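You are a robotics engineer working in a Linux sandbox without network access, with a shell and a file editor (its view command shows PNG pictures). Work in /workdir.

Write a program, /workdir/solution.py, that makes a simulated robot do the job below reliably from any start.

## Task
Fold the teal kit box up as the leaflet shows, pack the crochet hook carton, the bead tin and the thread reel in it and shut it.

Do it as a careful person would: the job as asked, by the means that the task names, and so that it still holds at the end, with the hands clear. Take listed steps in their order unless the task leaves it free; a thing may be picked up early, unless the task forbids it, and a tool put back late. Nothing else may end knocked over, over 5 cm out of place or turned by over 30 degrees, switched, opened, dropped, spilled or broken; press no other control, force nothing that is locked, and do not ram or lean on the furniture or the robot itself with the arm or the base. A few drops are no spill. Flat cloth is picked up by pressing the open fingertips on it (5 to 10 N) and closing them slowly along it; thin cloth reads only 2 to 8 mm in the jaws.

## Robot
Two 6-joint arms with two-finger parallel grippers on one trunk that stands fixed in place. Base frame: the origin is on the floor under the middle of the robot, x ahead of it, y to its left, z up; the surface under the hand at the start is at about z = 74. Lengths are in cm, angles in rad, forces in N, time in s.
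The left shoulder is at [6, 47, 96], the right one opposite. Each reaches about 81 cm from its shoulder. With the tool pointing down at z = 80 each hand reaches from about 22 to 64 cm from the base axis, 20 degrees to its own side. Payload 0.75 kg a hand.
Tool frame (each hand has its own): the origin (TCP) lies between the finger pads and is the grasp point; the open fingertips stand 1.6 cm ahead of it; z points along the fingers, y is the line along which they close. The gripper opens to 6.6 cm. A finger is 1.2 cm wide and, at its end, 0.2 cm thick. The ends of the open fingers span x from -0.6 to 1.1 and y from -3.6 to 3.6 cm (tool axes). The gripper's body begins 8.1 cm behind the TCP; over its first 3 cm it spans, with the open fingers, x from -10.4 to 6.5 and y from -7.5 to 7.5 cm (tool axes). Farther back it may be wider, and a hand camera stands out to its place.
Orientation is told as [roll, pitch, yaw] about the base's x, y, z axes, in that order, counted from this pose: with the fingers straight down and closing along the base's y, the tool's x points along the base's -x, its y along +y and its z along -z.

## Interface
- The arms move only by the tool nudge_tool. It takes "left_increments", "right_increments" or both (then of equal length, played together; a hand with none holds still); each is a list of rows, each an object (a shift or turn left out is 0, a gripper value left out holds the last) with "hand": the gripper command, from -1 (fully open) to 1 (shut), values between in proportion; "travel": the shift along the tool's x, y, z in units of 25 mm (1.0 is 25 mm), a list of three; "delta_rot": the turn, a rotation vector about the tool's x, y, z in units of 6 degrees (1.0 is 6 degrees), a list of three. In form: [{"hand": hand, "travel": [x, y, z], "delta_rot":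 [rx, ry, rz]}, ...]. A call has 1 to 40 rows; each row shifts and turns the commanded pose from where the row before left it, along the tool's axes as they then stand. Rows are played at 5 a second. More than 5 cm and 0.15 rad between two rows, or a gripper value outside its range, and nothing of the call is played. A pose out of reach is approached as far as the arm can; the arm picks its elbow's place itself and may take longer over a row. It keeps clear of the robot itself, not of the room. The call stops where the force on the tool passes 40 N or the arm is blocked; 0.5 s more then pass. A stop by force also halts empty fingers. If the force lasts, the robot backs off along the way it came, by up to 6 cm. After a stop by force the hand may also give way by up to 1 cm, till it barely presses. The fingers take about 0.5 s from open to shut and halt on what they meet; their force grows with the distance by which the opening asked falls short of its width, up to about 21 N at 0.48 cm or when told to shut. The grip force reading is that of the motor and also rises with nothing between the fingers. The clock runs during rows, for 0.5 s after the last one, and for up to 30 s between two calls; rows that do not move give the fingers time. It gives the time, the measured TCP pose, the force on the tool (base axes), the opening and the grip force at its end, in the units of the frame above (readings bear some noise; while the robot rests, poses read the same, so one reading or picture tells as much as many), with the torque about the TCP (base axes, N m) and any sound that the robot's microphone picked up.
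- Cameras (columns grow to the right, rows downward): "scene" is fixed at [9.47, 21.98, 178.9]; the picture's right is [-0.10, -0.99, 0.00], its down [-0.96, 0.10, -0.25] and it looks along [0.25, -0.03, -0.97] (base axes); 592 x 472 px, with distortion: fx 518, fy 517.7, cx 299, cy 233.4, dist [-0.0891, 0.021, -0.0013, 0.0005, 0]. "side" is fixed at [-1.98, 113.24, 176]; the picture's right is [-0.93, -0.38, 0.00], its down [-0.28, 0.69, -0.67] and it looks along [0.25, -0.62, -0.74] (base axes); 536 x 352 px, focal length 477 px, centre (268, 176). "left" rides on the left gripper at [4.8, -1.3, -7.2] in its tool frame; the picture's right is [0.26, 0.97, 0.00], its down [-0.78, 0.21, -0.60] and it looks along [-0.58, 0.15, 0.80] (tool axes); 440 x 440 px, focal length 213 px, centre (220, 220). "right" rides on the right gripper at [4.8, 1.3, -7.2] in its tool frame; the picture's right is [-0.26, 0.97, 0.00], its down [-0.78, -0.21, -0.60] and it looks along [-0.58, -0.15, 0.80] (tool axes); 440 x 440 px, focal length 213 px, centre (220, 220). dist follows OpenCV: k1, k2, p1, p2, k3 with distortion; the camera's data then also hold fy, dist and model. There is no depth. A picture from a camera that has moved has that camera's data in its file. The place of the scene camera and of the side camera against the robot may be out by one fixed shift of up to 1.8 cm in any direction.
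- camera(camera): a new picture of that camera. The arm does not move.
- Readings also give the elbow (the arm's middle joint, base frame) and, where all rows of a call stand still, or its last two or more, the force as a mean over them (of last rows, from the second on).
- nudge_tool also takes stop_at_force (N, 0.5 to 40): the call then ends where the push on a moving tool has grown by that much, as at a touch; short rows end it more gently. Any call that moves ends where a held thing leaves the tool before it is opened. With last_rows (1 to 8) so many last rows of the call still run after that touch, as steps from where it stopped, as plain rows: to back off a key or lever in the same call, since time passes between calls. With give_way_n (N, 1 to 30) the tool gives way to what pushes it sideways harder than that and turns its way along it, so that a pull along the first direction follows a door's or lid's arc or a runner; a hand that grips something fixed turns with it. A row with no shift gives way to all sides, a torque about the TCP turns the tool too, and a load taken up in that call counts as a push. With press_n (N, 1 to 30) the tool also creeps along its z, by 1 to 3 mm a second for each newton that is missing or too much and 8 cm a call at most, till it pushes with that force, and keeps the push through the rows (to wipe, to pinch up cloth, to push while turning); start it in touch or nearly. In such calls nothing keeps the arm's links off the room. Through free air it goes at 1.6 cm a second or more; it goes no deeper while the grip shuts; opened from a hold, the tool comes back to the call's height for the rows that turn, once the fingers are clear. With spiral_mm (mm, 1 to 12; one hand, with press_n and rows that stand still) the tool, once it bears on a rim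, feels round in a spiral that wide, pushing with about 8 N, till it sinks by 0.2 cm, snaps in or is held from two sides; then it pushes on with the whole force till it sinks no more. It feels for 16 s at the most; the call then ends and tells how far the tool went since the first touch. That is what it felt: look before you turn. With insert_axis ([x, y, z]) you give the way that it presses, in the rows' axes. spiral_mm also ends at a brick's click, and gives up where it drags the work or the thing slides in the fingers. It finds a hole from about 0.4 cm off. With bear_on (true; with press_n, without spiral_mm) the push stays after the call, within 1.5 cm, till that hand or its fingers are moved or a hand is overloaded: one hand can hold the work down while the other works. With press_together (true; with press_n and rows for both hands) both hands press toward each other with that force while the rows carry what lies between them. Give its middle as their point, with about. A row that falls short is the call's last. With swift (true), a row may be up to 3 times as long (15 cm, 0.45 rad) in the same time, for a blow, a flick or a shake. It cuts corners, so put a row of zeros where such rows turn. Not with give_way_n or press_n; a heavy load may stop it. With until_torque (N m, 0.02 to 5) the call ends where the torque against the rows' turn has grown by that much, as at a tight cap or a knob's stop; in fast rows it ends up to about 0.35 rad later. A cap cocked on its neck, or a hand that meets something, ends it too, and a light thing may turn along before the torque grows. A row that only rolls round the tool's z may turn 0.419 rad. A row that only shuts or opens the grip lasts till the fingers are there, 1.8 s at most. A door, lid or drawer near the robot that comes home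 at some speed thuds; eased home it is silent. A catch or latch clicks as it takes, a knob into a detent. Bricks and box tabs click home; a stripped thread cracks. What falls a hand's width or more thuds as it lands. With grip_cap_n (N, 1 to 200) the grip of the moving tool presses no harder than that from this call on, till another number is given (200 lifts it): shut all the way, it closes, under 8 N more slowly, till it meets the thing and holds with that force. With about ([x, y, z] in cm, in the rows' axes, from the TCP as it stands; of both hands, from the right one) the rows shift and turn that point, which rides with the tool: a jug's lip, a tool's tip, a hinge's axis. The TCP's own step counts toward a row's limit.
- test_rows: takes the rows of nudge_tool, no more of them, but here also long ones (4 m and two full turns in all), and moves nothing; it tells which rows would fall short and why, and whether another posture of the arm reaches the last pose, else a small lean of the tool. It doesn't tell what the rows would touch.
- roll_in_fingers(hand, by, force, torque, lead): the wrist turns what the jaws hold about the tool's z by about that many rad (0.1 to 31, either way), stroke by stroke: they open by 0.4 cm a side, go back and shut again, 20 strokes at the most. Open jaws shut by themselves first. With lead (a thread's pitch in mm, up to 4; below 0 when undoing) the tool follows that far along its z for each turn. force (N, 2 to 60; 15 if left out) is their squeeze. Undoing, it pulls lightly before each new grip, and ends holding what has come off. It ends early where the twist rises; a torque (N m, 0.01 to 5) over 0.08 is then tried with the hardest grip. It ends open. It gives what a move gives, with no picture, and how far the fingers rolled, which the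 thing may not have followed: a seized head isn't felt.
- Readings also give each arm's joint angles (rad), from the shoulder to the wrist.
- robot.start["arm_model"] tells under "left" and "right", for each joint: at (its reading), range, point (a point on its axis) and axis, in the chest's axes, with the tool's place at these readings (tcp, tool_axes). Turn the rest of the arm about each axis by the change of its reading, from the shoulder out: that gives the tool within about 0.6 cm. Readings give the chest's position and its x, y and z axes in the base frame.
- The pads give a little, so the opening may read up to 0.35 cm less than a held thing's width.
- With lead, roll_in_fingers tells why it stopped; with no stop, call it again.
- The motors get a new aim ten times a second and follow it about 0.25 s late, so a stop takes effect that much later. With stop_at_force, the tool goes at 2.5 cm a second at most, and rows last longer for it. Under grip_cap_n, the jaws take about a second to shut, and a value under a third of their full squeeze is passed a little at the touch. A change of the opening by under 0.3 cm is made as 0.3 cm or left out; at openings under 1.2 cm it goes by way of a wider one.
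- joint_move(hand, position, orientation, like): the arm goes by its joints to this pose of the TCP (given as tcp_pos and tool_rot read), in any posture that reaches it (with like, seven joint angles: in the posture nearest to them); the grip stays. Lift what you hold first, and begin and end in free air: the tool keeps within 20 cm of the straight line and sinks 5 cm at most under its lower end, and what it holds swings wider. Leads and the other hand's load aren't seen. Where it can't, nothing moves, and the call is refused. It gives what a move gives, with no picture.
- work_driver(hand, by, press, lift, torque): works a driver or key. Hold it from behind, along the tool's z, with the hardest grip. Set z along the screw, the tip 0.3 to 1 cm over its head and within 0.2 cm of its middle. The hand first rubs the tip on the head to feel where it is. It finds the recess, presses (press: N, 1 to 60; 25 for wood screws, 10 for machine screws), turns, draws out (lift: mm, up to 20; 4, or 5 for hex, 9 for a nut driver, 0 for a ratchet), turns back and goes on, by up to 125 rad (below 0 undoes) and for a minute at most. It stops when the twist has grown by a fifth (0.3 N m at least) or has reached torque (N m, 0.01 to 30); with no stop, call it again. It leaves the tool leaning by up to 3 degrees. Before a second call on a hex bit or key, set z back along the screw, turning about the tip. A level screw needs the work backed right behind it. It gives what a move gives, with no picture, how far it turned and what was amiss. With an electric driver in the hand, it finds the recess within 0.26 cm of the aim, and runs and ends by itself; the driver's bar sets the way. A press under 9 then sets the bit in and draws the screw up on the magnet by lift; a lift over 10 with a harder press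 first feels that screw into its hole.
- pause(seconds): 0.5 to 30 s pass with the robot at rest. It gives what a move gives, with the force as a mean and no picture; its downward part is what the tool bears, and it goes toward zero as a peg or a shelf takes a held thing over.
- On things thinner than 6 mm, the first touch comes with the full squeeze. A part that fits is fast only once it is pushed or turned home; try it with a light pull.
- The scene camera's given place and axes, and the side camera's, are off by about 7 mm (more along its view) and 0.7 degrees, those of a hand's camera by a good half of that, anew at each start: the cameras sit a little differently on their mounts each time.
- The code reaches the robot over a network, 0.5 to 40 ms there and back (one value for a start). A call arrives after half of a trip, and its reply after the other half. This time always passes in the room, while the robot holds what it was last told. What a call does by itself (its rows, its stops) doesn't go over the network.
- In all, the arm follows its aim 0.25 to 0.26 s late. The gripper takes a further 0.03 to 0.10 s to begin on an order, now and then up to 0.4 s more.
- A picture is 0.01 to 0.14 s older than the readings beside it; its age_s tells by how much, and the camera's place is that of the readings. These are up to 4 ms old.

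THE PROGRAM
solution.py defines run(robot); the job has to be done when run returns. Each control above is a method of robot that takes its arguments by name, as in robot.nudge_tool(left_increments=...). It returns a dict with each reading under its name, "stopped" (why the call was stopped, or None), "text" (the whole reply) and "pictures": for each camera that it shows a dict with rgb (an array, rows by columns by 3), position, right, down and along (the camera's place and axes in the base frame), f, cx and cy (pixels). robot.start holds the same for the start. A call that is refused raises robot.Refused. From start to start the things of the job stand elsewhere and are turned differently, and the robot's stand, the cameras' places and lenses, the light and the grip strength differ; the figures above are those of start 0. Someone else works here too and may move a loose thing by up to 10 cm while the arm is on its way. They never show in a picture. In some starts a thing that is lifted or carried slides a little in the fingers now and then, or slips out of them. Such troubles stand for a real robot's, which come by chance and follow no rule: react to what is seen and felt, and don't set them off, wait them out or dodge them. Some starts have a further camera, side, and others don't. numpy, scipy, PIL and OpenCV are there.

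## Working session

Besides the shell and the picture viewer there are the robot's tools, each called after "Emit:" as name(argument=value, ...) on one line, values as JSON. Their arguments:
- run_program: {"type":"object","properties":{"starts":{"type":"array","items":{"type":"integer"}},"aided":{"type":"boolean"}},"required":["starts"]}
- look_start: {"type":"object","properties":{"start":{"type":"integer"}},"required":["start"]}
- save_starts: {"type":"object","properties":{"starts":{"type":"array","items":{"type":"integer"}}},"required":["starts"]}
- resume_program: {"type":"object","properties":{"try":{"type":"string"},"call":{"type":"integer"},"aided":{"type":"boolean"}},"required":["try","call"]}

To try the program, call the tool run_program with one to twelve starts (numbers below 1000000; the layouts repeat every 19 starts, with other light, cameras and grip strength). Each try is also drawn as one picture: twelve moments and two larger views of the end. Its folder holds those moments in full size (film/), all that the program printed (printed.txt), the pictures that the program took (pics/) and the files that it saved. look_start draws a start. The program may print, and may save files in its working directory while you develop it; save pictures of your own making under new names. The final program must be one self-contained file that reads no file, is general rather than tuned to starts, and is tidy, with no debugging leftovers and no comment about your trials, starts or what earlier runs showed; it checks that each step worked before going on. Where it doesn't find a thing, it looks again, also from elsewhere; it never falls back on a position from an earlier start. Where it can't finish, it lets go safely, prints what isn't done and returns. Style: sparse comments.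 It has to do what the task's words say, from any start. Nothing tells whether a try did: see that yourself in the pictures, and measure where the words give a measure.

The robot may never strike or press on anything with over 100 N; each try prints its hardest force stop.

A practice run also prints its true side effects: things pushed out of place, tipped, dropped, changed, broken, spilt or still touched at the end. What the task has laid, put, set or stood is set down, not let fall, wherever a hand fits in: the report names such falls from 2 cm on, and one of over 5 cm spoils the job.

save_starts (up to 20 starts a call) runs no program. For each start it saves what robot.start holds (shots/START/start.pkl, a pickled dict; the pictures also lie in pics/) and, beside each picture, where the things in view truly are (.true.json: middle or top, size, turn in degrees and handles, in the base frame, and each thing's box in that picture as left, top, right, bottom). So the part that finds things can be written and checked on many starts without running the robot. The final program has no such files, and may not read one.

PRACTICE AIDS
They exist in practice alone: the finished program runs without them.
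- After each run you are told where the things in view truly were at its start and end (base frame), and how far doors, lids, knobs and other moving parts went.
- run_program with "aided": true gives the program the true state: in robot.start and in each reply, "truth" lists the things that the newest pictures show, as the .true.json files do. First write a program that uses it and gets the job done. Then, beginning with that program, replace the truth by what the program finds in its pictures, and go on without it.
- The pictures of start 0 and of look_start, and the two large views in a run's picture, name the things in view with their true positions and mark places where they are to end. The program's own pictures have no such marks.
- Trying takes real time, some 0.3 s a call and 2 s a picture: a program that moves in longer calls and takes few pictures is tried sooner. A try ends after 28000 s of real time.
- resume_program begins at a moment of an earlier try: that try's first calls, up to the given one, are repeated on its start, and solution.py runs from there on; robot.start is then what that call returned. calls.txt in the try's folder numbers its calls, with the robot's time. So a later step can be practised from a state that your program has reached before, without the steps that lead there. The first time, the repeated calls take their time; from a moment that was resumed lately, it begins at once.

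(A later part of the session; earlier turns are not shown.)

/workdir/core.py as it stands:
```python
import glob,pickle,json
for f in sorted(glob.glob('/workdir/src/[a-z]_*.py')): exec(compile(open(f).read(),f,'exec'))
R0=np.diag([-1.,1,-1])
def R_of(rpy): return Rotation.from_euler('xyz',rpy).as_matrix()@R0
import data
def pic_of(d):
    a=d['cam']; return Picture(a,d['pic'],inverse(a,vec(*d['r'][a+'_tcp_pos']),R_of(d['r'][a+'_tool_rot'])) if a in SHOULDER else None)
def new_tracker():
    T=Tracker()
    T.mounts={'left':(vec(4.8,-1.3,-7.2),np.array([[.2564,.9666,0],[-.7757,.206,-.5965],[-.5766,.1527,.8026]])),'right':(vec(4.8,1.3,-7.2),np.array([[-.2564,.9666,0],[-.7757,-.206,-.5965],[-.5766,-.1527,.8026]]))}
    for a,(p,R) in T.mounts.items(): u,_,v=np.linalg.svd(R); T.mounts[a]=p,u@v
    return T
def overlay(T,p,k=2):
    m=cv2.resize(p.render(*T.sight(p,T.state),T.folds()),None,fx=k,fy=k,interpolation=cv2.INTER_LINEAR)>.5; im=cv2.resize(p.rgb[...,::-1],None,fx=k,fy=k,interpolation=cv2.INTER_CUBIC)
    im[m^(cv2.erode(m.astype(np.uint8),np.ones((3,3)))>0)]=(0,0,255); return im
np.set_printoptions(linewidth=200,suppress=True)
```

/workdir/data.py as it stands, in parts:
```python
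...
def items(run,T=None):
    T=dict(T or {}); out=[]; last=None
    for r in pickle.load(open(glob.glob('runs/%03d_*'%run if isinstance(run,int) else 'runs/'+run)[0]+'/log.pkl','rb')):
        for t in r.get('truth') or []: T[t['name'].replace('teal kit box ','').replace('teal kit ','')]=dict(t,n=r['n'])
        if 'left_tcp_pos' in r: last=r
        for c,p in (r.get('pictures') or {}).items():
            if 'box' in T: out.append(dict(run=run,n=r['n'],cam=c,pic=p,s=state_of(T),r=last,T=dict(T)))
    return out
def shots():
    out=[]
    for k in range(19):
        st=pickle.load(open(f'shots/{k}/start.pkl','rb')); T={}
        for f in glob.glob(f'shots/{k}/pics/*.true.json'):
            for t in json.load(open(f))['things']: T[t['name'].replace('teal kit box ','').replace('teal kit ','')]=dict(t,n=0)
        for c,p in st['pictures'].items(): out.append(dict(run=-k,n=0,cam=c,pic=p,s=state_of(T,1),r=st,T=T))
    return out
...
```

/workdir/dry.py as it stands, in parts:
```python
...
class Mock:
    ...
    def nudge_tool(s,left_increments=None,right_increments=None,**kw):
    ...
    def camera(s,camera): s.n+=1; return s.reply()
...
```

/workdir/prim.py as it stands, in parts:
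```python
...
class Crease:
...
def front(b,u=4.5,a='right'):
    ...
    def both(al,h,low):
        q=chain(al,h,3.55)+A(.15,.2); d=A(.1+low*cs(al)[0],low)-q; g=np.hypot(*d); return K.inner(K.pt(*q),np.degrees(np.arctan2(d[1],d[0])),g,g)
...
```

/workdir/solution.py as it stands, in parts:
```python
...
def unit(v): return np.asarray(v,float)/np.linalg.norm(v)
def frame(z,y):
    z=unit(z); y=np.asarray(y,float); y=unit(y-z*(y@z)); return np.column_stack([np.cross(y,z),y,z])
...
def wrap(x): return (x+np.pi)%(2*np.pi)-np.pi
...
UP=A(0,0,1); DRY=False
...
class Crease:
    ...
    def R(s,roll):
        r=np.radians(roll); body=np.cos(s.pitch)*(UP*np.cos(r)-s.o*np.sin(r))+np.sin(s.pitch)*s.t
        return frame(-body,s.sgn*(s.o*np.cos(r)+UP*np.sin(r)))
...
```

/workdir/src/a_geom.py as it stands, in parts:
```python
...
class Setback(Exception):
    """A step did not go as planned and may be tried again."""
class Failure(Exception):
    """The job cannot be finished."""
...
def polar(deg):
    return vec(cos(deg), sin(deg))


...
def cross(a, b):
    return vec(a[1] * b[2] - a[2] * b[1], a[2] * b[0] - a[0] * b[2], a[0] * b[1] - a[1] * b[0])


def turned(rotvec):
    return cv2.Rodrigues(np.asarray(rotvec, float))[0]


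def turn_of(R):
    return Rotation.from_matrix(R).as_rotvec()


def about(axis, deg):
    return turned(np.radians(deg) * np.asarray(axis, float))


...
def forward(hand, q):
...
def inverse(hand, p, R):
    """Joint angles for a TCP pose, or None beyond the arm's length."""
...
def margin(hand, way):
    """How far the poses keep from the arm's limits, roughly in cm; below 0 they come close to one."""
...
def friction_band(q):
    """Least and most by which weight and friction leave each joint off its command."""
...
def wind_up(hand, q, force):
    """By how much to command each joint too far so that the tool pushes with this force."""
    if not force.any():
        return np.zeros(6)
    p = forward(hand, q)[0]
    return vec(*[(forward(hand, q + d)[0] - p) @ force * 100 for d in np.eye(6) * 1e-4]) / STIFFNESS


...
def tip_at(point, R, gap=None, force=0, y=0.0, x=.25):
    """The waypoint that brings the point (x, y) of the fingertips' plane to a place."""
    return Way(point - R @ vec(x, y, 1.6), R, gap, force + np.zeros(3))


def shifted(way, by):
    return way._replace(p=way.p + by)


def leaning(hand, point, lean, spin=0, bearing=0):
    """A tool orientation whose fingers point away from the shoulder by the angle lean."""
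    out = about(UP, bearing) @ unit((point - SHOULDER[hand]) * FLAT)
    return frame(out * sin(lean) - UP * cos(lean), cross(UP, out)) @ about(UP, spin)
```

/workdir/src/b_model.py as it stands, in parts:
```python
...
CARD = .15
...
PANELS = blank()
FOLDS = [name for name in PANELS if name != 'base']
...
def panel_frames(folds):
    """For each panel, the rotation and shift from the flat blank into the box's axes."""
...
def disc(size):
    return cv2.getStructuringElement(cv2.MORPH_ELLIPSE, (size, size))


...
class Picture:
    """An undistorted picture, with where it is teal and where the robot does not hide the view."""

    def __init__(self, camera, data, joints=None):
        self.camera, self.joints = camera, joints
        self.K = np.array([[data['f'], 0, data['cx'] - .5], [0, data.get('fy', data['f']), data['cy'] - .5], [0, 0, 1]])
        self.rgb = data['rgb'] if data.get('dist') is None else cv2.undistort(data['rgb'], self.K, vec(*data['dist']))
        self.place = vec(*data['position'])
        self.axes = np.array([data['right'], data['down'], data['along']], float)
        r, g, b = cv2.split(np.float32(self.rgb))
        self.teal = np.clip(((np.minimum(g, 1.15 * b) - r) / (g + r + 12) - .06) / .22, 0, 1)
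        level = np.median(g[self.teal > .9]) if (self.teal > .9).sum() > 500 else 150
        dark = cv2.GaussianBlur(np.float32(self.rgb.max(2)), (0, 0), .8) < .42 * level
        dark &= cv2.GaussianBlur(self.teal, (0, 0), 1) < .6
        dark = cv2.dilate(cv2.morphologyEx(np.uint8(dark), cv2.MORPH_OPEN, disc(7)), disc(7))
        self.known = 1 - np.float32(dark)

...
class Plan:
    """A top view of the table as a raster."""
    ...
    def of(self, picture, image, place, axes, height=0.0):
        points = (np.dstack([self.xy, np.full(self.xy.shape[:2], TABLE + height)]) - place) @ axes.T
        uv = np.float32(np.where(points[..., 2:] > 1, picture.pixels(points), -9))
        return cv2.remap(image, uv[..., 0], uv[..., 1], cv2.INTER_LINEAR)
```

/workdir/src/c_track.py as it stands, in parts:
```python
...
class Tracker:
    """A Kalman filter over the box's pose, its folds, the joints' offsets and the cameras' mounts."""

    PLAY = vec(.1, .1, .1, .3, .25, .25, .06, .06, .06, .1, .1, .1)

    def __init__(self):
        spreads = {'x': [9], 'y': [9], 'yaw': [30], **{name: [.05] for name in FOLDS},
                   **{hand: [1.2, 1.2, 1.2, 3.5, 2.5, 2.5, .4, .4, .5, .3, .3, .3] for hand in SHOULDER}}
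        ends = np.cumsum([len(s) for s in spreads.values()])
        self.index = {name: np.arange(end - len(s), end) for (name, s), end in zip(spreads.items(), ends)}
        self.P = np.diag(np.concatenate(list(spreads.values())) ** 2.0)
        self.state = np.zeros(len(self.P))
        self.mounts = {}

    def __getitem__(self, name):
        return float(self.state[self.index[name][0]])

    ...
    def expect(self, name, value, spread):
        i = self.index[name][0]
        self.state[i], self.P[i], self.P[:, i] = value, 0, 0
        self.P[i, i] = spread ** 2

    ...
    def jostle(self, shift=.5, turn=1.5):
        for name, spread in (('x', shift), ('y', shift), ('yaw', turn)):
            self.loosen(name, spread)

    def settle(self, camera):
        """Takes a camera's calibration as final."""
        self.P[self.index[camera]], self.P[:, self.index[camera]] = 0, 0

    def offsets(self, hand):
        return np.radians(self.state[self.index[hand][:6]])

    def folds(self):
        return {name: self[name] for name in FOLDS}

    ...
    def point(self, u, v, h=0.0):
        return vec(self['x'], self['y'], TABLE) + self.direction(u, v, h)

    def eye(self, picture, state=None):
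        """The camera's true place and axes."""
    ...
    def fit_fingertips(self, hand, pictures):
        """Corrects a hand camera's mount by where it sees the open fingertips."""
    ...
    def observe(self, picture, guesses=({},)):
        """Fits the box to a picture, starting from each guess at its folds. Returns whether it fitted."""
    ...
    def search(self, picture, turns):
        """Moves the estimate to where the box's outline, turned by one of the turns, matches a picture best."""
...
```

```bash
cd /workdir
cat > src/d_items.py <<'E'
# ---------------------------------------------------------------- the things to pack

# hues and size of the coloured part seen from above, its height, and the thing's length and width
Kind = namedtuple('Kind', 'hues size level length width')
KINDS = {'tin': Kind((318, 356), (4.3, 4.3), 1.8, 4.9, 4.9),
         'reel': Kind((250, 295), (2.7, 2.7), 1.8, 4.2, 4.2),
         'carton': Kind((38, 66), (14.3, 3.3), .85, 14, 2.6)}
Spot = namedtuple('Spot', 'xy heading')


def sightings(name, picture, eye):
    """Patches of the thing's colour and size that stand out from their ground, as (misfit, spot), best first."""
    kind = KINDS[name]
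    hue, saturation, value = cv2.split(cv2.cvtColor(np.float32(cv2.GaussianBlur(picture.rgb, (0, 0), .6)), cv2.COLOR_RGB2HSV))
    plan = Plan((14, -46), (76, 60), 6)

    def coloured(least, slack):
        image = (hue > kind.hues[0] - slack) & (hue < kind.hues[1] + slack) & (saturation > least) & (value > 35)
        return np.uint8(plan.of(picture, np.float32(image), *eye, kind.level) > .5)

    faint, found = coloured(.2, 10), []
    patches = cv2.morphologyEx(coloured(.33, 0), cv2.MORPH_CLOSE, disc(7))
    for contour in cv2.findContours(patches, cv2.RETR_EXTERNAL, cv2.CHAIN_APPROX_NONE)[0]:
        points = np.float32(contour[:, 0, ::-1] / plan.per_cm + plan.low)
        middle, sides, heading = cv2.minAreaRect(points)
        if min(sides) < 1.2 or cv2.contourArea(points) < .55 * np.prod(sides):
            continue
        misfit = np.hypot(*np.log((np.sort(sides)[::-1] + .2) / kind.size) * (1, .4 if name == 'carton' else 1))
        rim, inside = (cv2.drawContours(np.zeros_like(faint), [contour], 0, 1, width) for width in (20, -1))
        ring = (rim > 0) & (cv2.dilate(inside, disc(11)) == 0)
        if misfit < .45 and faint[ring].mean() < .35:
            found.append((misfit, Spot(vec(*middle), heading + 90 * (sides[1] > sides[0]))))
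    return sorted(found, key=lambda sighting: sighting[0])


def spine(name, spot):
    """Points along a thing's middle, half its width from its outline."""
    reach = (KINDS[name].length - KINDS[name].width) / 2
    return spot.xy + np.outer(np.linspace(-reach, reach, int(reach) + 1), polar(spot.heading))


def room(points, name, spot):
    """The least distance from points on the table to a thing."""
    return np.linalg.norm(points[:, None] - spine(name, spot), axis=2).min() - KINDS[name].width / 2
E
cat > src/e_hands.py <<'E'
# ---------------------------------------------------------------- moving the arms

def tool_axes(angles):
    return Rotation.from_euler('xyz', angles).as_matrix() @ np.diag([-1.0, 1, -1])


def pieces(start, end, step, turn):
    return int(np.ceil(max(1e-3, np.linalg.norm(end.p - start.p) / step, np.linalg.norm(end.force - start.force) / 4,
                           np.degrees(np.linalg.norm(turn_of(start.R.T @ end.R))) / turn) - 1e-6))


def blend(start, end, share):
    return Way(start.p + (end.p - start.p) * share, start.R @ turned(turn_of(start.R.T @ end.R) * share),
               start.gap if end.gap is None else end.gap, start.force + (end.force - start.force) * share)


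def in_steps(starts, ways, step, turn):
    """Cuts the hands' ways into equally many short steps."""
    paths = {hand: [starts[hand]] for hand in ways}
    for k in range(max(map(len, ways.values()))):
        legs = {hand: (paths[hand][-1], way[min(k, len(way) - 1)]) for hand, way in ways.items()}
        n = max(pieces(*leg, step, turn) for leg in legs.values())
        for hand, leg in legs.items():
            paths[hand] += [blend(*leg, (i + 1) / n) for i in range(n)]
    return {hand: path[1:] for hand, path in paths.items()}


def row(start, end):
    values = {'travel': (start.R.T @ (end.p - start.p) / 2.5).tolist(),
              'delta_rot': (np.degrees(turn_of(start.R.T @ end.R)) / 6).tolist()}
    return values if end.gap is None else {**values, 'hand': float(np.clip(1 - 2 * end.gap / OPEN, -1, 1))}


def raised(hand, way, height):
    """The waypoint lifted to a height over the table and drawn in to where the arm reaches."""
    p = vec(*way.p[:2], max(way.p[2], TABLE + height))
    for _ in range(30):
        if margin(hand, [(p, way.R)]) > -.8:
            break
        p = p + .5 * unit((SHOULDER[hand] - p) * FLAT)
    return Way(p, way.R, way.gap)


def swing(hand, start, end):
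    """A straight way on which the wrist turns joint by joint, so never through a limit."""
    first, last = inverse(hand, start.p, start.R), inverse(hand, end.p, end.R)
    if first is None or last is None:
        raise Setback(f'a place is beyond the {hand} arm')
    n = int(np.abs(last - first).max() / .3) + 1
    return [Way(start.p + (end.p - start.p) * k / n, forward(hand, first + (last - first) * k / n)[1], end.gap)
            for k in range(1, n + 1)]


class Hands:
    """Moves the hands through true poses, allowing for the joints' offsets, friction and give."""

    def __init__(self, robot, tracker):
        self.robot, self.tracker, self.reading = robot, tracker, robot.start
        self.command, self.aim, self.load, self.lag = {}, {}, {}, {}
        self.pressing, self.heard = {}, ''
        for hand in SHOULDER:
            self.resync(hand)

    def read(self, hand):
        return Way(vec(*self.reading[hand + '_tcp_pos']), tool_axes(self.reading[hand + '_tool_rot']))

    def joints(self, hand):
        return inverse(hand, *self.read(hand)[:2])

    def pose(self, hand):
        return Way(*forward(hand, self.joints(hand) + self.tracker.offsets(hand)))

    def tip(self, hand, y=0.0, x=.25):
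        pose = self.pose(hand)
        return pose.p + pose.R @ vec(x, y, 1.6)

    def gap(self, hand):
        return self.reading[hand + '_finger_gap']

    def miss(self, hand):
        return self.pose(hand).p - self.aim[hand].p

    def resync(self, hand):
        self.command[hand], self.aim[hand] = self.read(hand), self.pose(hand)
        self.load[hand], self.lag[hand] = self.joints(hand), np.zeros(6)

    def commanded(self, hand, way):
        """The pose to command next so that the hand arrives at a waypoint."""
        q = inverse(hand, way.p, way.R)
        if q is None or q[1] > 1.23 or not .1 < q[4] < 2.2 or abs(q[5]) > 3.05:
            raise Setback(f'a place is beyond the {hand} arm')
        q = q - self.tracker.offsets(hand)
        load = q + wind_up(hand, q, way.force)
        self.lag[hand] = np.clip(self.lag[hand] - 8 * wrap(load - self.load[hand]), *friction_band(q))
        self.load[hand] = load
        return Way(*forward(hand, load - self.lag[hand]), way.gap)

    def play(self, paths, options):
        """Plays the steps. Returns the number of the step at which the robot stopped, or None."""
        rows, owners, commands = {hand: [] for hand in paths}, [], dict(self.command)
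        for k in range(len(next(iter(paths.values())))):
            aims = {hand: [self.commanded(hand, path[k])] for hand, path in paths.items()}
            for hand, steps in in_steps(commands, aims, 4.9, 8.3).items():
                rows[hand] += [row(a, b) for a, b in zip([commands[hand]] + steps, steps)]
                commands[hand] = steps[-1]._replace(gap=None)
            owners += [k] * len(steps)
        for first in range(0, len(owners), 40):
            calls = {hand + '_increments': its[first:first + 40] for hand, its in rows.items()}
            self.reading = self.robot.nudge_tool(**calls, **options)
            text = self.reading['text']
            self.heard += ' '.join(re.findall(r'heard: (.*)', text))
            stop = re.search(r'stopped in row (\d+)', text) or re.search(r'out of reach.*?row (\d+)', text)
            if stop or self.reading['stopped']:
                overload = self.reading['stopped'] and 'left the tool' not in text
                for hand in SHOULDER if overload else paths:
                    self.resync(hand)
                return owners[min(first + int(stop[1] if stop else 1), len(owners)) - 1]
        self.command = commands
        self.aim.update({hand: path[-1]._replace(gap=None) for hand, path in paths.items()})
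        return None

    def go(self, ways, step=2.0, turn=4.6, cap=None, tries=3):
        """Moves each hand along its way, and takes the way up again after a stop. Returns whether it got to the end."""
        options = {} if cap is None else {'grip_cap_n': cap}
        for hand, way in ways.items():
            self.pressing.pop(hand, None)
            if way[-1].force.any():
                self.pressing[hand] = way[-1]
        for _ in range(tries):
            slack = {hand: [way] for hand, way in self.pressing.items() if not self.aim[hand].force.any()}
            paths = in_steps(self.aim, {**slack, **ways}, step, turn)
            stop = self.play(paths, options)
            if stop is None:
                return True
            ways, options = {hand: paths[hand][stop:] for hand in ways}, {}
        return False

    def move(self, hand, *way, **options):
        return self.go({hand: way}, **options)

    def travel(self, hand, *way, height=11, cap=200):
        """Goes to a way's start over the top of everything on the table, and then along it."""
        start, end = raised(hand, self.aim[hand], height), raised(hand, way[0], height)
        if not self.move(hand, start, *swing(hand, start, end), *way, step=4, turn=7.4, cap=cap, tries=2):
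            raise Setback(f'the {hand} arm was held up')

    def stow(self, hand):
        p = SHOULDER[hand] * (0, .95, 0) + vec(29, 0, 98)
        if np.linalg.norm(self.aim[hand].p - p) > 1:
            self.travel(hand, Way(p, leaning(hand, p, 0), OPEN), height=14)

    def picture(self, camera):
        data = self.robot.camera(camera=camera)['pictures'][camera]
        return Picture(camera, data, self.joints(camera) if camera in SHOULDER else None)


class Crease:
    """A fold line as one hand works on it. Places are (out, h): across the line and up from the table."""

    def __init__(self, hand, origin, outward, pitch=0):
        self.hand, self.origin, self.outward, self.pitch = hand, origin, outward, pitch
        along = cross(UP, outward)
        self.along = along * np.sign(along @ (SHOULDER[hand] - origin))
        self.sign = np.sign(cross(UP, origin - SHOULDER[hand]) @ outward)
        self.corner = .25 if not pitch else .8 if self.axes(0)[2, 0] < 0 else -.3

    def axes(self, roll):
        """Tool axes with the jaws across the line and the hand rolled inward."""
        body = cos(self.pitch) * (UP * cos(roll) - self.outward * sin(roll)) + sin(self.pitch) * self.along
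        return frame(-body, self.sign * (self.outward * cos(roll) + UP * sin(roll)))

    def middle(self, place, roll, gap=None, force=(0, 0), y=0.0):
        return tip_at(self.origin + self.outward * place[0] + UP * place[1], self.axes(roll), gap,
                      self.outward * force[0] + UP * force[1], self.sign * y, self.corner)

    def inner(self, place, roll, span, force=(0, 0), squeeze=0.0):
        return self.middle(place, roll, span - squeeze, force, -span / 2)

    def outer(self, place, roll, span):
        return self.middle(place, roll, span, y=span / 2)

    def tip(self, hands, side):
        """Where the inner (-1) or the outer (1) fingertip is."""
        offset = hands.tip(self.hand, side * self.sign * hands.gap(self.hand) / 2, self.corner) - self.origin
        return vec(offset @ self.outward, offset[2])

    def roll(self, hands):
        return np.degrees(np.arcsin(self.sign * hands.pose(self.hand).R[2, 1]))
E
cat > t_d.py <<'E'
from core import *
N={'carton':'crochet hook carton','tin':'bead tin','reel':'thread reel'}
for d in data.shots():
    if d['cam'] not in ('scene','right'): continue
    p=pic_of(d); out='%2d%s'%(-d['run'],d['cam'][0])
    for n,m in N.items():
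        S=sightings(n,p,(p.place,p.axes)); t=d['T'][m]
        out+=' %s:'%n[0]+','.join('%s%.2f'%('' if np.linalg.norm(s.xy-t['centre'][:2])<7 else 'FALSE',m) for m,s in S)
    print(out,end=' |' if d['cam']!='scene' and d['run']%2==0 else '\n' if d['cam']!='scene' else ' |')
E
python3 t_d.py; grep -n "lid\b" runs/044*/printed.txt | head -3; cat runs/044*/printed.txt | cut -c1-200 | head -30;  cat runs/046*/printed.txt | cut -c1-200 | head -30
```

```text
 0s c:0.08 t:0.06 r:0.19 | 0r c:0.10 t:0.02 r: | 1s c:0.06 t:0.01 r:0.05 | 1r c:0.04 t:0.01 r:0.08
 2s c: t:0.03 r:0.04 | 2r c:0.08 t:0.05 r: | 3s c:0.11 t:0.03 r:0.40 | 3r c:0.03 t:0.03 r:0.00
 4s c:0.10 t:0.03 r:0.08 | 4r c:0.02 t:0.03 r:0.23 | 5s c:0.13 t:0.07 r:0.15 | 5r c:0.08 t:0.02 r:
 6s c: t:0.03 r:0.06 | 6r c: t:0.18 r: | 7s c:0.07 t:0.20 r:0.09 | 7r c:0.06 t:0.02 r:0.09
 8s c:0.03 t:0.01 r:0.14 | 8r c:0.06 t:0.01 r:0.06 | 9s c: t:0.03 r:0.24 | 9r c:0.08 t:0.08 r:0.15
10s c: t: r: |10r c: t:0.03 r:0.07 |11s c:0.10 t:0.05 r: |11r c:0.11 t:0.04 r:0.06
12s c:0.12 t:0.07 r:0.16 |12r c:0.09 t:0.02 r:0.09 |13s c:0.09 t:0.02 r:0.15 |13r c:0.04 t:0.02 r:0.14
14s c:0.08 t:0.06 r:0.06 |14r c:0.05 t:0.03 r:0.30 |15s c:0.11 t:0.05 r:0.07 |15r c:0.05 t:0.03 r:0.05
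16s c:0.40 t:0.02 r:0.00 |16r c:0.02 t:0.03 r:0.35 |17s c:0.42 t:0.02 r:0.02 |17r c:0.08 t:0.02 r:0.00
18s c:0.10 t:0.03 r:0.16 |18r c:0.02 t:0.12 r:0.00 |342 bear [ 0.27 -0.39  0.74] [1.2, -10.0, 33.4] lf=81 llw=87 rlw=91 wt=96 fw=91 iw=83 lbe=93 rbe=90 ls=90 rs=90 lfe=90 rfe=90 box [39.8, -1.6, 74.1] 6.0 tilt 0
346 lf=63 llw=87 l=12 rlw=91 wt=96 fw=90 iw=83 lbe=93 rbe=90 ls=90 rs=90 lfe=90 rfe=90 box [39.9, -1.5, 74.1] 6.0 tilt 0
350 lf=82 llw=87 l=5 rlw=91 wt=96 fw=90 iw=84 lbe=93 rbe=90 ls=90 rs=90 lfe=90 rfe=90 box [39.9, -1.5, 74.1] 6.0 tilt 0
352 [-0.8 10.3 18. ] lf=81 llw=87 l=23 rlw=91 wt=96 fw=90 iw=84 bw=69 lbe=93 rbe=90 ls=90 rs=90 lfe=90 rfe=90 box [39.8, -1.5, 74.1] 6.0 tilt 0
353 [-0.2  3.6 10.9] lf=81 llw=87 l=43 rlw=91 wt=96 fw=90 iw=84 bw=90 lbe=93 rbe=90 ls=90 rs=90 lfe=90 rfe=90 box [39.8, -1.5, 74.1] 6.0 tilt 0
355 [ 0.1  0.9 10.5] lf=81 llw=88 l=57 rlw=91 wt=96 fw=90 iw=84 bw=90 lbe=93 rbe=90 ls=90 rs=90 lfe=90 rfe=90 box [39.8, -1.5, 74.1] 6.0 tilt 0
358 [ 0.4 -0.8  9.8] lf=84 llw=88 l=57 rlw=91 wt=96 fw=90 iw=84 bw=90 lbe=93 rbe=90 ls=90 rs=90 lfe=90 rfe=90 box [40.2, -4.5, 74.1] 5.0 tilt 0
359 [ 0.4 -0.9  9.7] lf=110 llw=88 l=58 rlw=91 wt=96 fw=90 iw=84 bw=90 lbe=93 rbe=90 ls=90 rs=90 lfe=90 rfe=90 box [40.2, -4.5, 74.1] 5.0 tilt 0
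361 [ 0.5 -1.5  8.7] lf=117 llw=88 l=66 rlw=91 wt=96 fw=90 iw=84 bw=90 lbe=93 rbe=90 ls=90 rs=90 lfe=90 rfe=90 box [40.2, -4.7, 74.1] 4.0 tilt 0
363 [ 0.3 -2.9  5.5] lf=-58 llw=88 l=94 rlw=91 wt=96 fw=90 iw=84 bw=88 lbe=90 rbe=90 ls=90 rs=90 lfe=90 rfe=90 box [40.2, -6.5, 74.1] 4.0 tilt 0
366 [ 0.2 -3.6  8.6] lf=-6 llw=88 l=75 rlw=91 wt=96 fw=90 iw=84 bw=86 lbe=89 rbe=89 ls=90 rs=90 lfe=90 rfe=90 box [40.2, -7.0, 74.1] 4.0 tilt 0
368 [ 0.1  0.8 19.6] lf=-5 llw=88 l=74 rlw=91 wt=96 fw=90 iw=84 bw=86 lbe=89 rbe=89 ls=90 rs=90 lfe=90 rfe=90 box [40.2, -7.0, 74.1] 4.0 tilt 0
llw=88 l=63 rlw=91 wt=96 fw=90 iw=84 bw=85 lbe=89 rbe=89 ls=90 rs=90 lfe=90 rfe=90 box [40.2, -7.0, 74.1] 4.0 tilt 0
wt=96 l=57 fw=90 iw=84 lf=81 rlw=91 llw=88 bw=90 ls=90 rbe=90 rs=90 lbe=93 box [39.8, -1.5, 74.1] 6.0 tilt 0
357 [-0.   1.1  9.6] [ 0.8 -6.5  6.6] wt=96 l=62 fw=90 iw=84 lf=81 rlw=91 llw=88 bw=90 ls=90 rbe=90 rs=90 lbe=93 box [39.8, -1.5, 74.1] 6.0 tilt 0
358 [-0.   1.1  9.5] [  1.2 -12.4  10.6] wt=96 l=61 fw=90 iw=84 lf=80 rlw=91 llw=88 bw=89 ls=90 rbe=90 rs=90 lbe=93 box [39.9, -2.4, 74.1] 5.0 tilt 0
359 [-0.1  1.2  8.7] [  1.2 -12.5  10.6] wt=96 l=65 fw=90 iw=84 lf=80 rlw=91 llw=88 bw=90 ls=90 rbe=90 rs=90 lbe=93 box [39.9, -2.4, 74.1] 5.0 tilt 0
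361 [-0.2  2.1  8.6] [ 0.7 -7.1  8.1] wt=96 l=66 fw=90 iw=84 lf=105 rlw=91 llw=88 bw=90 ls=90 rbe=90 rs=90 lbe=93 box [39.9, -2.4, 74.1] 5.0 tilt 0
363 [0.  1.9 7.2] [ 0.9 -7.5  7.1] wt=96 l=78 fw=90 iw=84 lf=97 rlw=91 llw=88 bw=89 ls=90 rbe=90 rs=90 lbe=93 box [40.0, -2.3, 74.1] 5.0 tilt 0
365 [0.1 1.8 7.2] [  1.  -14.1  11.7] wt=96 l=80 fw=90 iw=84 lf=94 rlw=91 llw=88 bw=88 ls=90 rbe=90 rs=90 lbe=93 box [40.0, -2.4, 74.1] 5.0 tilt 0
366 [0.1 1.8 6. ] [  1.  -14.2  11.7] wt=96 l=90 fw=90 iw=84 lf=90 rlw=91 llw=88 bw=88 ls=90 rbe=90 rs=90 lbe=92 box [40.0, -2.4, 74.1] 5.0 tilt 0
367 [-0.1  2.2  5.4] [  1.  -14.3  11.7] wt=96 l=94 fw=90 iw=84 lf=86 rlw=91 llw=88 bw=88 ls=90 rbe=90 rs=90 lbe=90 box [40.0, -2.2, 74.1] 5.0 tilt 0
370 [-0.1  2.1  6.8] [  0.9 -14.3  11.8] wt=96 l=94 fw=90 iw=84 lf=86 rlw=91 llw=88 bw=88 ls=90 rbe=90 rs=90 lbe=90 box [40.0, -1.6, 75.2] 6.0 tilt 8
372 [-0.6  6.2 15.8] [  0.9 -14.3  11.9] wt=96 l=58 fw=90 iw=84 lf=81 rlw=91 llw=88 bw=84 ls=90 rbe=89 rs=90 lbe=89 box [38.9, 8.4, 80.4] 6.0 tilt 49
wt=95 l=63 fw=90 iw=84 lf=80 rlw=91 llw=88 bw=50 ls=90 rbe=89 rs=90 lbe=89 box [37.3, 57.1, 93.0] -15.0 tilt 128
```

```bash
cd /workdir; python3 - <<'E'
import re
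s=open('src/d_items.py').read()
a=s.index('def sightings'); b=s.index('def spine')
s=s[:a]+'''def sightings(name, picture, eye):
    """Patches of the thing's colour and size that stand out from their ground, as (misfit, spot), best first."""
    kind, plan, found = KINDS[name], Plan((14, -46), (76, 60), 6), []
    hsv = cv2.cvtColor(np.float32(cv2.GaussianBlur(picture.rgb, (0, 0), .6)), cv2.COLOR_RGB2HSV)

    def coloured(least, slack):
        image = cv2.inRange(hsv, (kind.hues[0] - slack, least, 35), (kind.hues[1] + slack, 1, 255))
        return np.uint8(plan.of(picture, image, *eye, kind.level) > 127)

    for least in (.23, .38):
        faint, patches = coloured(.65 * least, 10), cv2.morphologyEx(coloured(least, 0), cv2.MORPH_CLOSE, disc(7))
        for contour in cv2.findContours(patches, cv2.RETR_EXTERNAL, cv2.CHAIN_APPROX_NONE)[0]:
            points = np.float32(contour[:, 0, ::-1] / plan.per_cm + plan.low)
            middle, sides, heading = cv2.minAreaRect(points)
            if min(sides) < 1.2 or cv2.contourArea(points) < .55 * np.prod(sides):
                continue
            misfit = np.hypot(*np.log((np.sort(sides)[::-1] + .2) / kind.size) * (1, .4 if name == 'carton' else 1))
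            rim, inside = (cv2.drawContours(np.zeros_like(faint), [contour], 0, 1, width) for width in (20, -1))
            if misfit < .45 and faint[(rim > 0) & (cv2.dilate(inside, disc(11)) == 0)].mean() < .35:
                found.append((misfit, Spot(vec(*middle), heading + 90 * (sides[1] > sides[0]))))
    return sorted(found, key=lambda sighting: sighting[0])


'''+s[b:]
s+='''

def grip_axes(heading, tilt):
    """Tool axes with level jaws that close across the heading."""
    return about(UP, heading) @ frame(vec(sin(tilt), 0, -cos(tilt)), vec(0, 1, 0))


def grips(hand, name, here, there, others, heading=None):
    """How well a hand can take a thing here and set it down there, and its axes for both."""
    def rate(xy, R):
        tips = xy + np.outer((-3.9, 3.9), R[:2, 1])
        reach = margin(hand, [tip_at(vec(*xy, TABLE + h), R) for h in (.4, 7)])
        space = min([room(tips, *other) for other in others], default=9)
        return min(reach, .5) + min(space - 1.5, 0) - .0005 * np.degrees(np.abs(inverse_roll(hand, xy, R)))

    def best(spot, headings, tilt):
        return max(((rate(spot.xy, R), R) for R in (grip_axes(h, tilt) for h in headings)), key=lambda pair: pair[0])

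    def headings(spot, fixed):
        return spot.heading + np.arange(0, 360, 180 if fixed else 20)

    options = []
    for tilt in (0, 10, -10, 20, -20, 30):
        taking = best(here, headings(here, name == 'carton'), tilt)
        setting = best(there, headings(there, name == 'carton' or heading), tilt)
        options.append((min(taking[0], setting[0]) - .008 * abs(tilt), taking[1], setting[1]))
    return max(options, key=lambda option: option[0])
'''
s=s.replace(" - .0005 * np.degrees(np.abs(inverse_roll(hand, xy, R)))"," + .05 * R[:, 0] @ unit((SHOULDER[hand] - vec(*xy, 0)) * FLAT)").replace("others, heading=None)","others, aligned=False)").replace("name == 'carton' or heading","name == 'carton' or aligned")
open('src/d_items.py','w').write(s)

s=open('src/b_model.py').read()
s=s.replace("def __init__(self, camera, data, joints=None):","def __init__(self, camera, data, joints=None, clear=1):").replace("self.known = 1 - np.float32(dark)","self.known = (1 - np.float32(dark)) * clear")
s=s.rstrip('\n')+'''

    def cells(self, xy):
        return np.clip(np.int32(np.round((xy - self.low) * self.per_cm)), 0, np.array(self.xy.shape[:2]) - 1)

    def distances(self, areas):
        """How far each cell is from the nearest of the areas, each the hull of some points."""
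        free = np.ones(self.xy.shape[:2], np.uint8)
        for area in areas:
            cv2.fillConvexPoly(free, cv2.convexHull(self.cells(area)[:, ::-1].copy()), 0)
        return cv2.distanceTransform(free, cv2.DIST_L2, 5) / self.per_cm


'''
open('src/b_model.py','w').write(s)
s=open('src/e_hands.py').read()
s=s.replace("self.pressing, self.heard = {}, ''","self.pressing, self.clear, self.heard = {}, {}, ''").replace("if camera in SHOULDER else None)","if camera in SHOULDER else None, self.clear.get(camera, 1))")
open('src/e_hands.py','w').write(s)
E
python3 t_d.py | grep -o "FALSE\|[ctr]: " | sort | uniq -c; python3 t_d.py | sed -n 4p
cat > src/f_bench.py <<'E'
# ---------------------------------------------------------------- finding and moving things on the bench

FOLDING_PLACE, PACKING_PLACE = vec(39, 19), vec(39, 0)


def footprint(centre, yaw, folds):
    corners = [PANELS[name].outline @ R[:2, :2].T + t[:2] for name, (R, t) in panel_frames(folds).items()]
    return np.vstack(corners) @ about(UP, yaw)[:2, :2].T + centre


def survey_poses(hand, box, count=7):
    """Poses that show the blank from many sides, the most upright one first."""
    random, poses = np.random.RandomState(1), []
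    for _ in range(6000):
        tip = vec(*random.uniform((30, box['y'] - 24, TABLE + 9), (46, box['y'] + 22, TABLE + 16)))
        pose = tip_at(tip, leaning(hand, tip, *random.uniform((0, -170, -110), (50, 170, 110))), OPEN)
        sight = unit(box.point(0, 0) - pose.p - pose.R @ vec(4.8, 0, -7.2))
        in_view = sight @ pose.R @ vec(-.5, 0, .87) > .87 and sight[2] < -.5
        if in_view and 28 < (pose.p - 9 * pose.R[:, 2])[0] < 45 and margin(hand, [pose]) > .8:
            poses.append(pose)
            if len(poses) == 80:
                break
    if len(poses) < count:
        raise Failure(f'the {hand} hand cannot get a view of the blank')
    joints = np.array([inverse(hand, pose.p, pose.R) for pose in poses]) * (2, 2, 2, 1, 1.5, .5)
    chosen = [int(np.argmin([pose.R[2, 2] + .1 * abs(q[5]) for pose, q in zip(poses, joints)]))]
    while len(chosen) < count:
        chosen.append(int(np.linalg.norm(joints[:, None] - joints[chosen], axis=2).min(1).argmax()))
    return [poses[k] for k in chosen]


def viewpoints(hand, spot, distance=13):
    for lean, spin, bearing in ((5, 0, 0), (20, 70, -40), (20, -70, 40), (25, 0, 0), (35, 60, 20), (35, -60, -20), (45, 0, 0)):
        R = leaning(hand, spot, lean, spin, bearing)
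        pose = tip_at(spot - distance * R[:, 2], R, OPEN)
        if margin(hand, [pose]) > 0 and pose.p[0] > 25:
            yield pose


class Bench:
    """Keeps track of the box and the things, and moves them about."""

    def __init__(self, robot):
        self.box = Tracker()
        self.hands = Hands(robot, self.box)
        self.things = {}
        for hand in SHOULDER:
            data, pose = robot.start['pictures'][hand], self.hands.read(hand)
            axes = np.array([data['right'], data['down'], data['along']])
            self.box.mounts[hand] = pose.R.T @ (data['position'] - pose.p), axes @ pose.R

    def stow_both(self):
        for hand in SHOULDER:
            self.hands.stow(hand)

    def calibrate(self):
        """Finds the flat blank and learns from many views of it how each arm and camera errs."""
        box, hands = self.box, self.hands
        self.stow_both()
        box.restart(FOLDING_PLACE)
        box.search(hands.picture('scene'), range(-80, 81, 4))
        for hand in SHOULDER:
            pictures = []
            for pose in survey_poses(hand, box):
                hands.travel(hand, pose, height=14)
                pictures.append(hands.picture(hand))
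            hands.stow(hand)
            box.fit_fingertips(hand, pictures)
            fingers = np.uint8(np.median([picture.known for picture in pictures], 0) < .5)
            hands.clear[hand] = np.float32(1 - fingers)
            for picture in pictures:
                picture.known *= hands.clear[hand]
            if sum(box.observe(picture) for picture in pictures) < len(pictures) - 1:
                raise Setback('the views of the blank do not agree')
        for hand in SHOULDER:
            box.settle(hand)

    def look(self, hand, guesses=({},)):
        picture = self.hands.picture(hand)
        if self.box.observe(picture, guesses):
            return True
        self.box.jostle(2, 6)
        return self.box.observe(picture, guesses)

    def inspect(self, hand, u, v, guesses=({},), views=1):
        """Measures the box from over (u, v); looks for it afresh if it is not where it was."""
        for _ in range(2):
            for pose in viewpoints(hand, self.box.point(u, v, 2)):
                self.hands.travel(hand, pose)
                views -= self.look(hand, guesses)
                if views <= 0:
                    return
            self.stow_both()
            self.box.search(self.hands.picture('scene'), range(-40, 41, 4))
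        raise Setback('the box does not look as it should')

    def slide_box(self, goal, within=.8):
        """Slides the box to a place and squares it, with both fingertips pressed on its base."""
        box, hands = self.box, self.hands
        for _ in range(6):
            start, yaw = vec(box['x'], box['y']), box['yaw']
            if np.linalg.norm(start - goal) < within and abs(yaw) < 3 * within:
                return
            hands.stow('right')
            turn = np.clip(-yaw, -45, 45)

            def way(lean):
                R = about(UP, -turn / 2) @ leaning('left', box.point(0, 4), lean)
                return [tip_at(vec(*start + (goal - start) * k, TABLE + CARD) + about(UP, yaw + turn * k) @ vec(0, 4, 0),
                               about(UP, turn * k) @ R, 5.5, -13 * UP) for k in np.linspace(0, 1, 7)]

            path = way(next((lean for lean in (0, 10, 20) if margin('left', way(lean)) > 0), 25))
            first, last = (end._replace(force=np.zeros(3)) for end in (path[0], path[-1]))
            hands.travel('left', shifted(first, 1.2 * UP))
            hands.move('left', first, path[0], step=.7)
            hands.move('left', *path[1:], step=1.2, turn=2.5)
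            hands.move('left', last, shifted(last, 7 * UP))
            for name, value, spread in (('x', goal[0], 1.5), ('y', goal[1], 1.5), ('yaw', yaw + turn, 5)):
                box.expect(name, value, spread)
            self.inspect('left', 0, 3)
        raise Setback('the box does not slide to its place')

    def note_things(self, picture, names=KINDS, misfit=.3):
        """Takes down where a picture shows the things. Returns the names of those it shows."""
        shown = set()
        for name in names:
            before = self.things[name].xy if name in self.things else PACKING_PLACE
            seen = [(m + np.linalg.norm(spot.xy - before) / 150, spot)
                    for m, spot in sightings(name, picture, self.box.eye(picture)) if m < misfit]
            if seen:
                self.things[name] = min(seen, key=lambda sighting: sighting[0])[1]
                shown.add(name)
        return shown

    def find_things(self, names=KINDS):
        """Looks over the table, from more places if need be, till all the things named are seen."""
        missing = set(names)
        self.hands.stow('left')
        for hand, x, y in (('right', 42, -12), ('right', 50, -24), ('right', 38, 2), ('left', 46, 8), ('right', 34, -26)):
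            for pose in list(viewpoints(hand, vec(x, y, TABLE), 24))[:1]:
                self.hands.stow('left' if hand == 'right' else 'right')
                self.hands.travel(hand, pose, height=16)
                missing -= self.note_things(self.hands.picture(hand), missing)
            if not missing:
                return
        self.stow_both()
        missing -= self.note_things(self.hands.picture('scene'), missing, .45)
        if missing:
            raise Setback(f'the {" and the ".join(missing)} cannot be seen')

    def look_closely(self, hand, name):
        for attempt in range(2):
            for pose in list(viewpoints(hand, vec(*self.things[name].xy, TABLE + 1), 12))[:3]:
                before = self.things[name].xy
                self.hands.travel(hand, pose)
                if self.note_things(self.hands.picture(hand), [name], .2):
                    if np.linalg.norm(self.things[name].xy - before) < 4:
                        return
                    break
            else:
                self.find_things([name])
        raise Setback(f'the {name} cannot be seen from close by')

    def others(self, name):
        return [(other, spot) for other, spot in self.things.items() if other != name]

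    def carry(self, hand, name, there, in_box=False):
        """Takes a thing where it is seen to be and sets it down at a spot."""
        hands, width = self.hands, KINDS[name].width
        self.look_closely(hand, name)
        here = self.things[name]
        score, taking, setting = grips(hand, name, here, there, self.others(name), in_box)
        if score < -2.5:
            raise Setback(f'the {hand} hand cannot take the {name}')
        over = 7.2 if self.box['near side'] > 20 and (in_box or here.xy[1] > self.box['y'] - 15) else 3.5
        grasp = tip_at(vec(*here.xy, TABLE + .55), taking, min(OPEN, width + 2))
        hands.travel(hand, shifted(grasp, 3 * UP))
        grasp = shifted(grasp, -hands.miss(hand))
        hands.move(hand, grasp, step=1)
        hands.move(hand, grasp._replace(gap=0), cap=12)
        grasp = grasp._replace(gap=None)
        put = tip_at(vec(*there.xy, hands.tip(hand)[2] + CARD * in_box - .1), setting)
        lifted, above = shifted(grasp, over * UP), shifted(put, over * UP)
        held = abs(hands.gap(hand) - width + .1) < .45
        held = held and hands.move(hand, lifted, *swing(hand, lifted, above), shifted(put, 2.5 * UP), turn=7, tries=1)
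        if held and hands.gap(hand) > width - .7:
            hands.move(hand, shifted(put, -hands.miss(hand)), step=.8)
            self.things[name] = there
        else:
            held = False
        end = hands.aim[hand]._replace(gap=min(OPEN, max(hands.gap(hand), width) + 1))
        hands.move(hand, end, cap=200)
        hands.move(hand, shifted(end, max(0, TABLE + 9 - end.p[2]) * UP), step=1.5)
        if not held:
            raise Setback(f'the {name} did not stay in the grip')

    def free_spot(self, name, areas, cost):
        """The cheapest spot on the table that is clear of the areas and of the other things."""
        plan = Plan()
        distances, options = plan.distances(areas), []
        for xy in Plan((33, -30), (57, 0), 1).xy.reshape(-1, 2):
            for heading in (0, 90) if name == 'carton' else (0,):
                points = spine(name, Spot(xy, heading))
                on_table = (points > (32.5, -30.5)).all() and (points[:, 0] < np.where(points[:, 1] < -9, 57, 52)).all()
                space = min([distances[tuple(plan.cells(points).T)].min() - KINDS[name].width / 2 - 1]
                            + [room(points, *other) - KINDS[name].width / 2 - 3 for other in self.others(name)])
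                if on_table:
                    options.append((cost(xy) - 30 * min(space - .5, 0), space, Spot(xy, heading)))
        _, space, spot = min(options, key=lambda option: option[0])
        return spot if space > -.5 else None

    def clear_way(self, goal):
        """Sets aside what lies where the box is to slide and where the hands are to fold its front."""
        box, plan = self.box, Plan()
        now = footprint((box['x'], box['y']), box['yaw'], box.folds())
        areas = [np.vstack([now, footprint(goal, 0, box.folds())]),
                 PACKING_PLACE + np.array([(-9, -20), (9, -20), (9, 20), (-9, 20)]),
                 PACKING_PLACE + np.array([(1.5, -32), (7.5, -32), (7.5, 0), (1.5, 0)])]
        distances = plan.distances(areas)
        self.find_things()
        for _ in range(8):
            in_way = [name for name in ('carton', 'tin', 'reel') if self.reach('right', self.things[name].xy) > 65
                      or distances[tuple(plan.cells(spine(name, self.things[name])).T)].min() < KINDS[name].width / 2 + .3]
            if not in_way:
                return
            for name in in_way:
                here = self.things[name].xy
                if self.reach('right', here) > 65:
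                    hand, spot = 'left', self.free_spot(name, [now], lambda xy: max(self.reach(h, xy) for h in SHOULDER))
                else:
                    hand, spot = 'right', self.free_spot(name, areas, lambda xy: np.linalg.norm(xy - here))
                if spot:
                    self.hands.stow('left' if hand == 'right' else 'right')
                    self.carry(hand, name, spot)
                    break
        raise Setback('there is no room to set the things aside')

    @staticmethod
    def reach(hand, xy):
        return np.linalg.norm(xy - SHOULDER[hand][:2])


E
python3 - <<'E'
s=open('/workdir/src/c_track.py').read()
a=s.index("    def __init__(self):"); b=s.index("    def __getitem__")
s=s[:a]+'''    SPREADS = {'x': [9], 'y': [9], 'yaw': [30], **{name: [.05] for name in FOLDS},
               **{hand: [1.2, 1.2, 1.2, 3.5, 2.5, 2.5, .4, .4, .5, .3, .3, .3] for hand in SHOULDER}}

    def __init__(self):
        ends = np.cumsum([len(s) for s in self.SPREADS.values()])
        self.index = {name: np.arange(end - len(s), end) for (name, s), end in zip(self.SPREADS.items(), ends)}
        self.mounts = {}
        self.restart((0, 0))

    def restart(self, centre):
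        self.P = np.diag(np.concatenate(list(self.SPREADS.values())) ** 2.0)
        self.state = np.r_[centre, np.zeros(len(self.P) - 2)]

'''+s[b:]
s=s.replace("    PLAY = vec(.1, .1, .1, .3, .25, .25, .06, .06, .06, .1, .1, .1)\n\n","    PLAY = vec(.1, .1, .1, .3, .25, .25, .06, .06, .06, .1, .1, .1)\n")
open('/workdir/src/c_track.py','w').write(s)
E
```

```text
      4 FALSE
      4 c: 
      4 r: 
      1 t: 
 6s c: t:0.03,0.07 r:0.06,0.11 | 6r c:0.07 t:0.09,0.22 r:0.05 | 7s c:0.07,0.10 t:0.16,0.20 r:0.06,0.09 | 7r c:0.05,0.08 t:0.02,0.03 r:0.01,0.15
```

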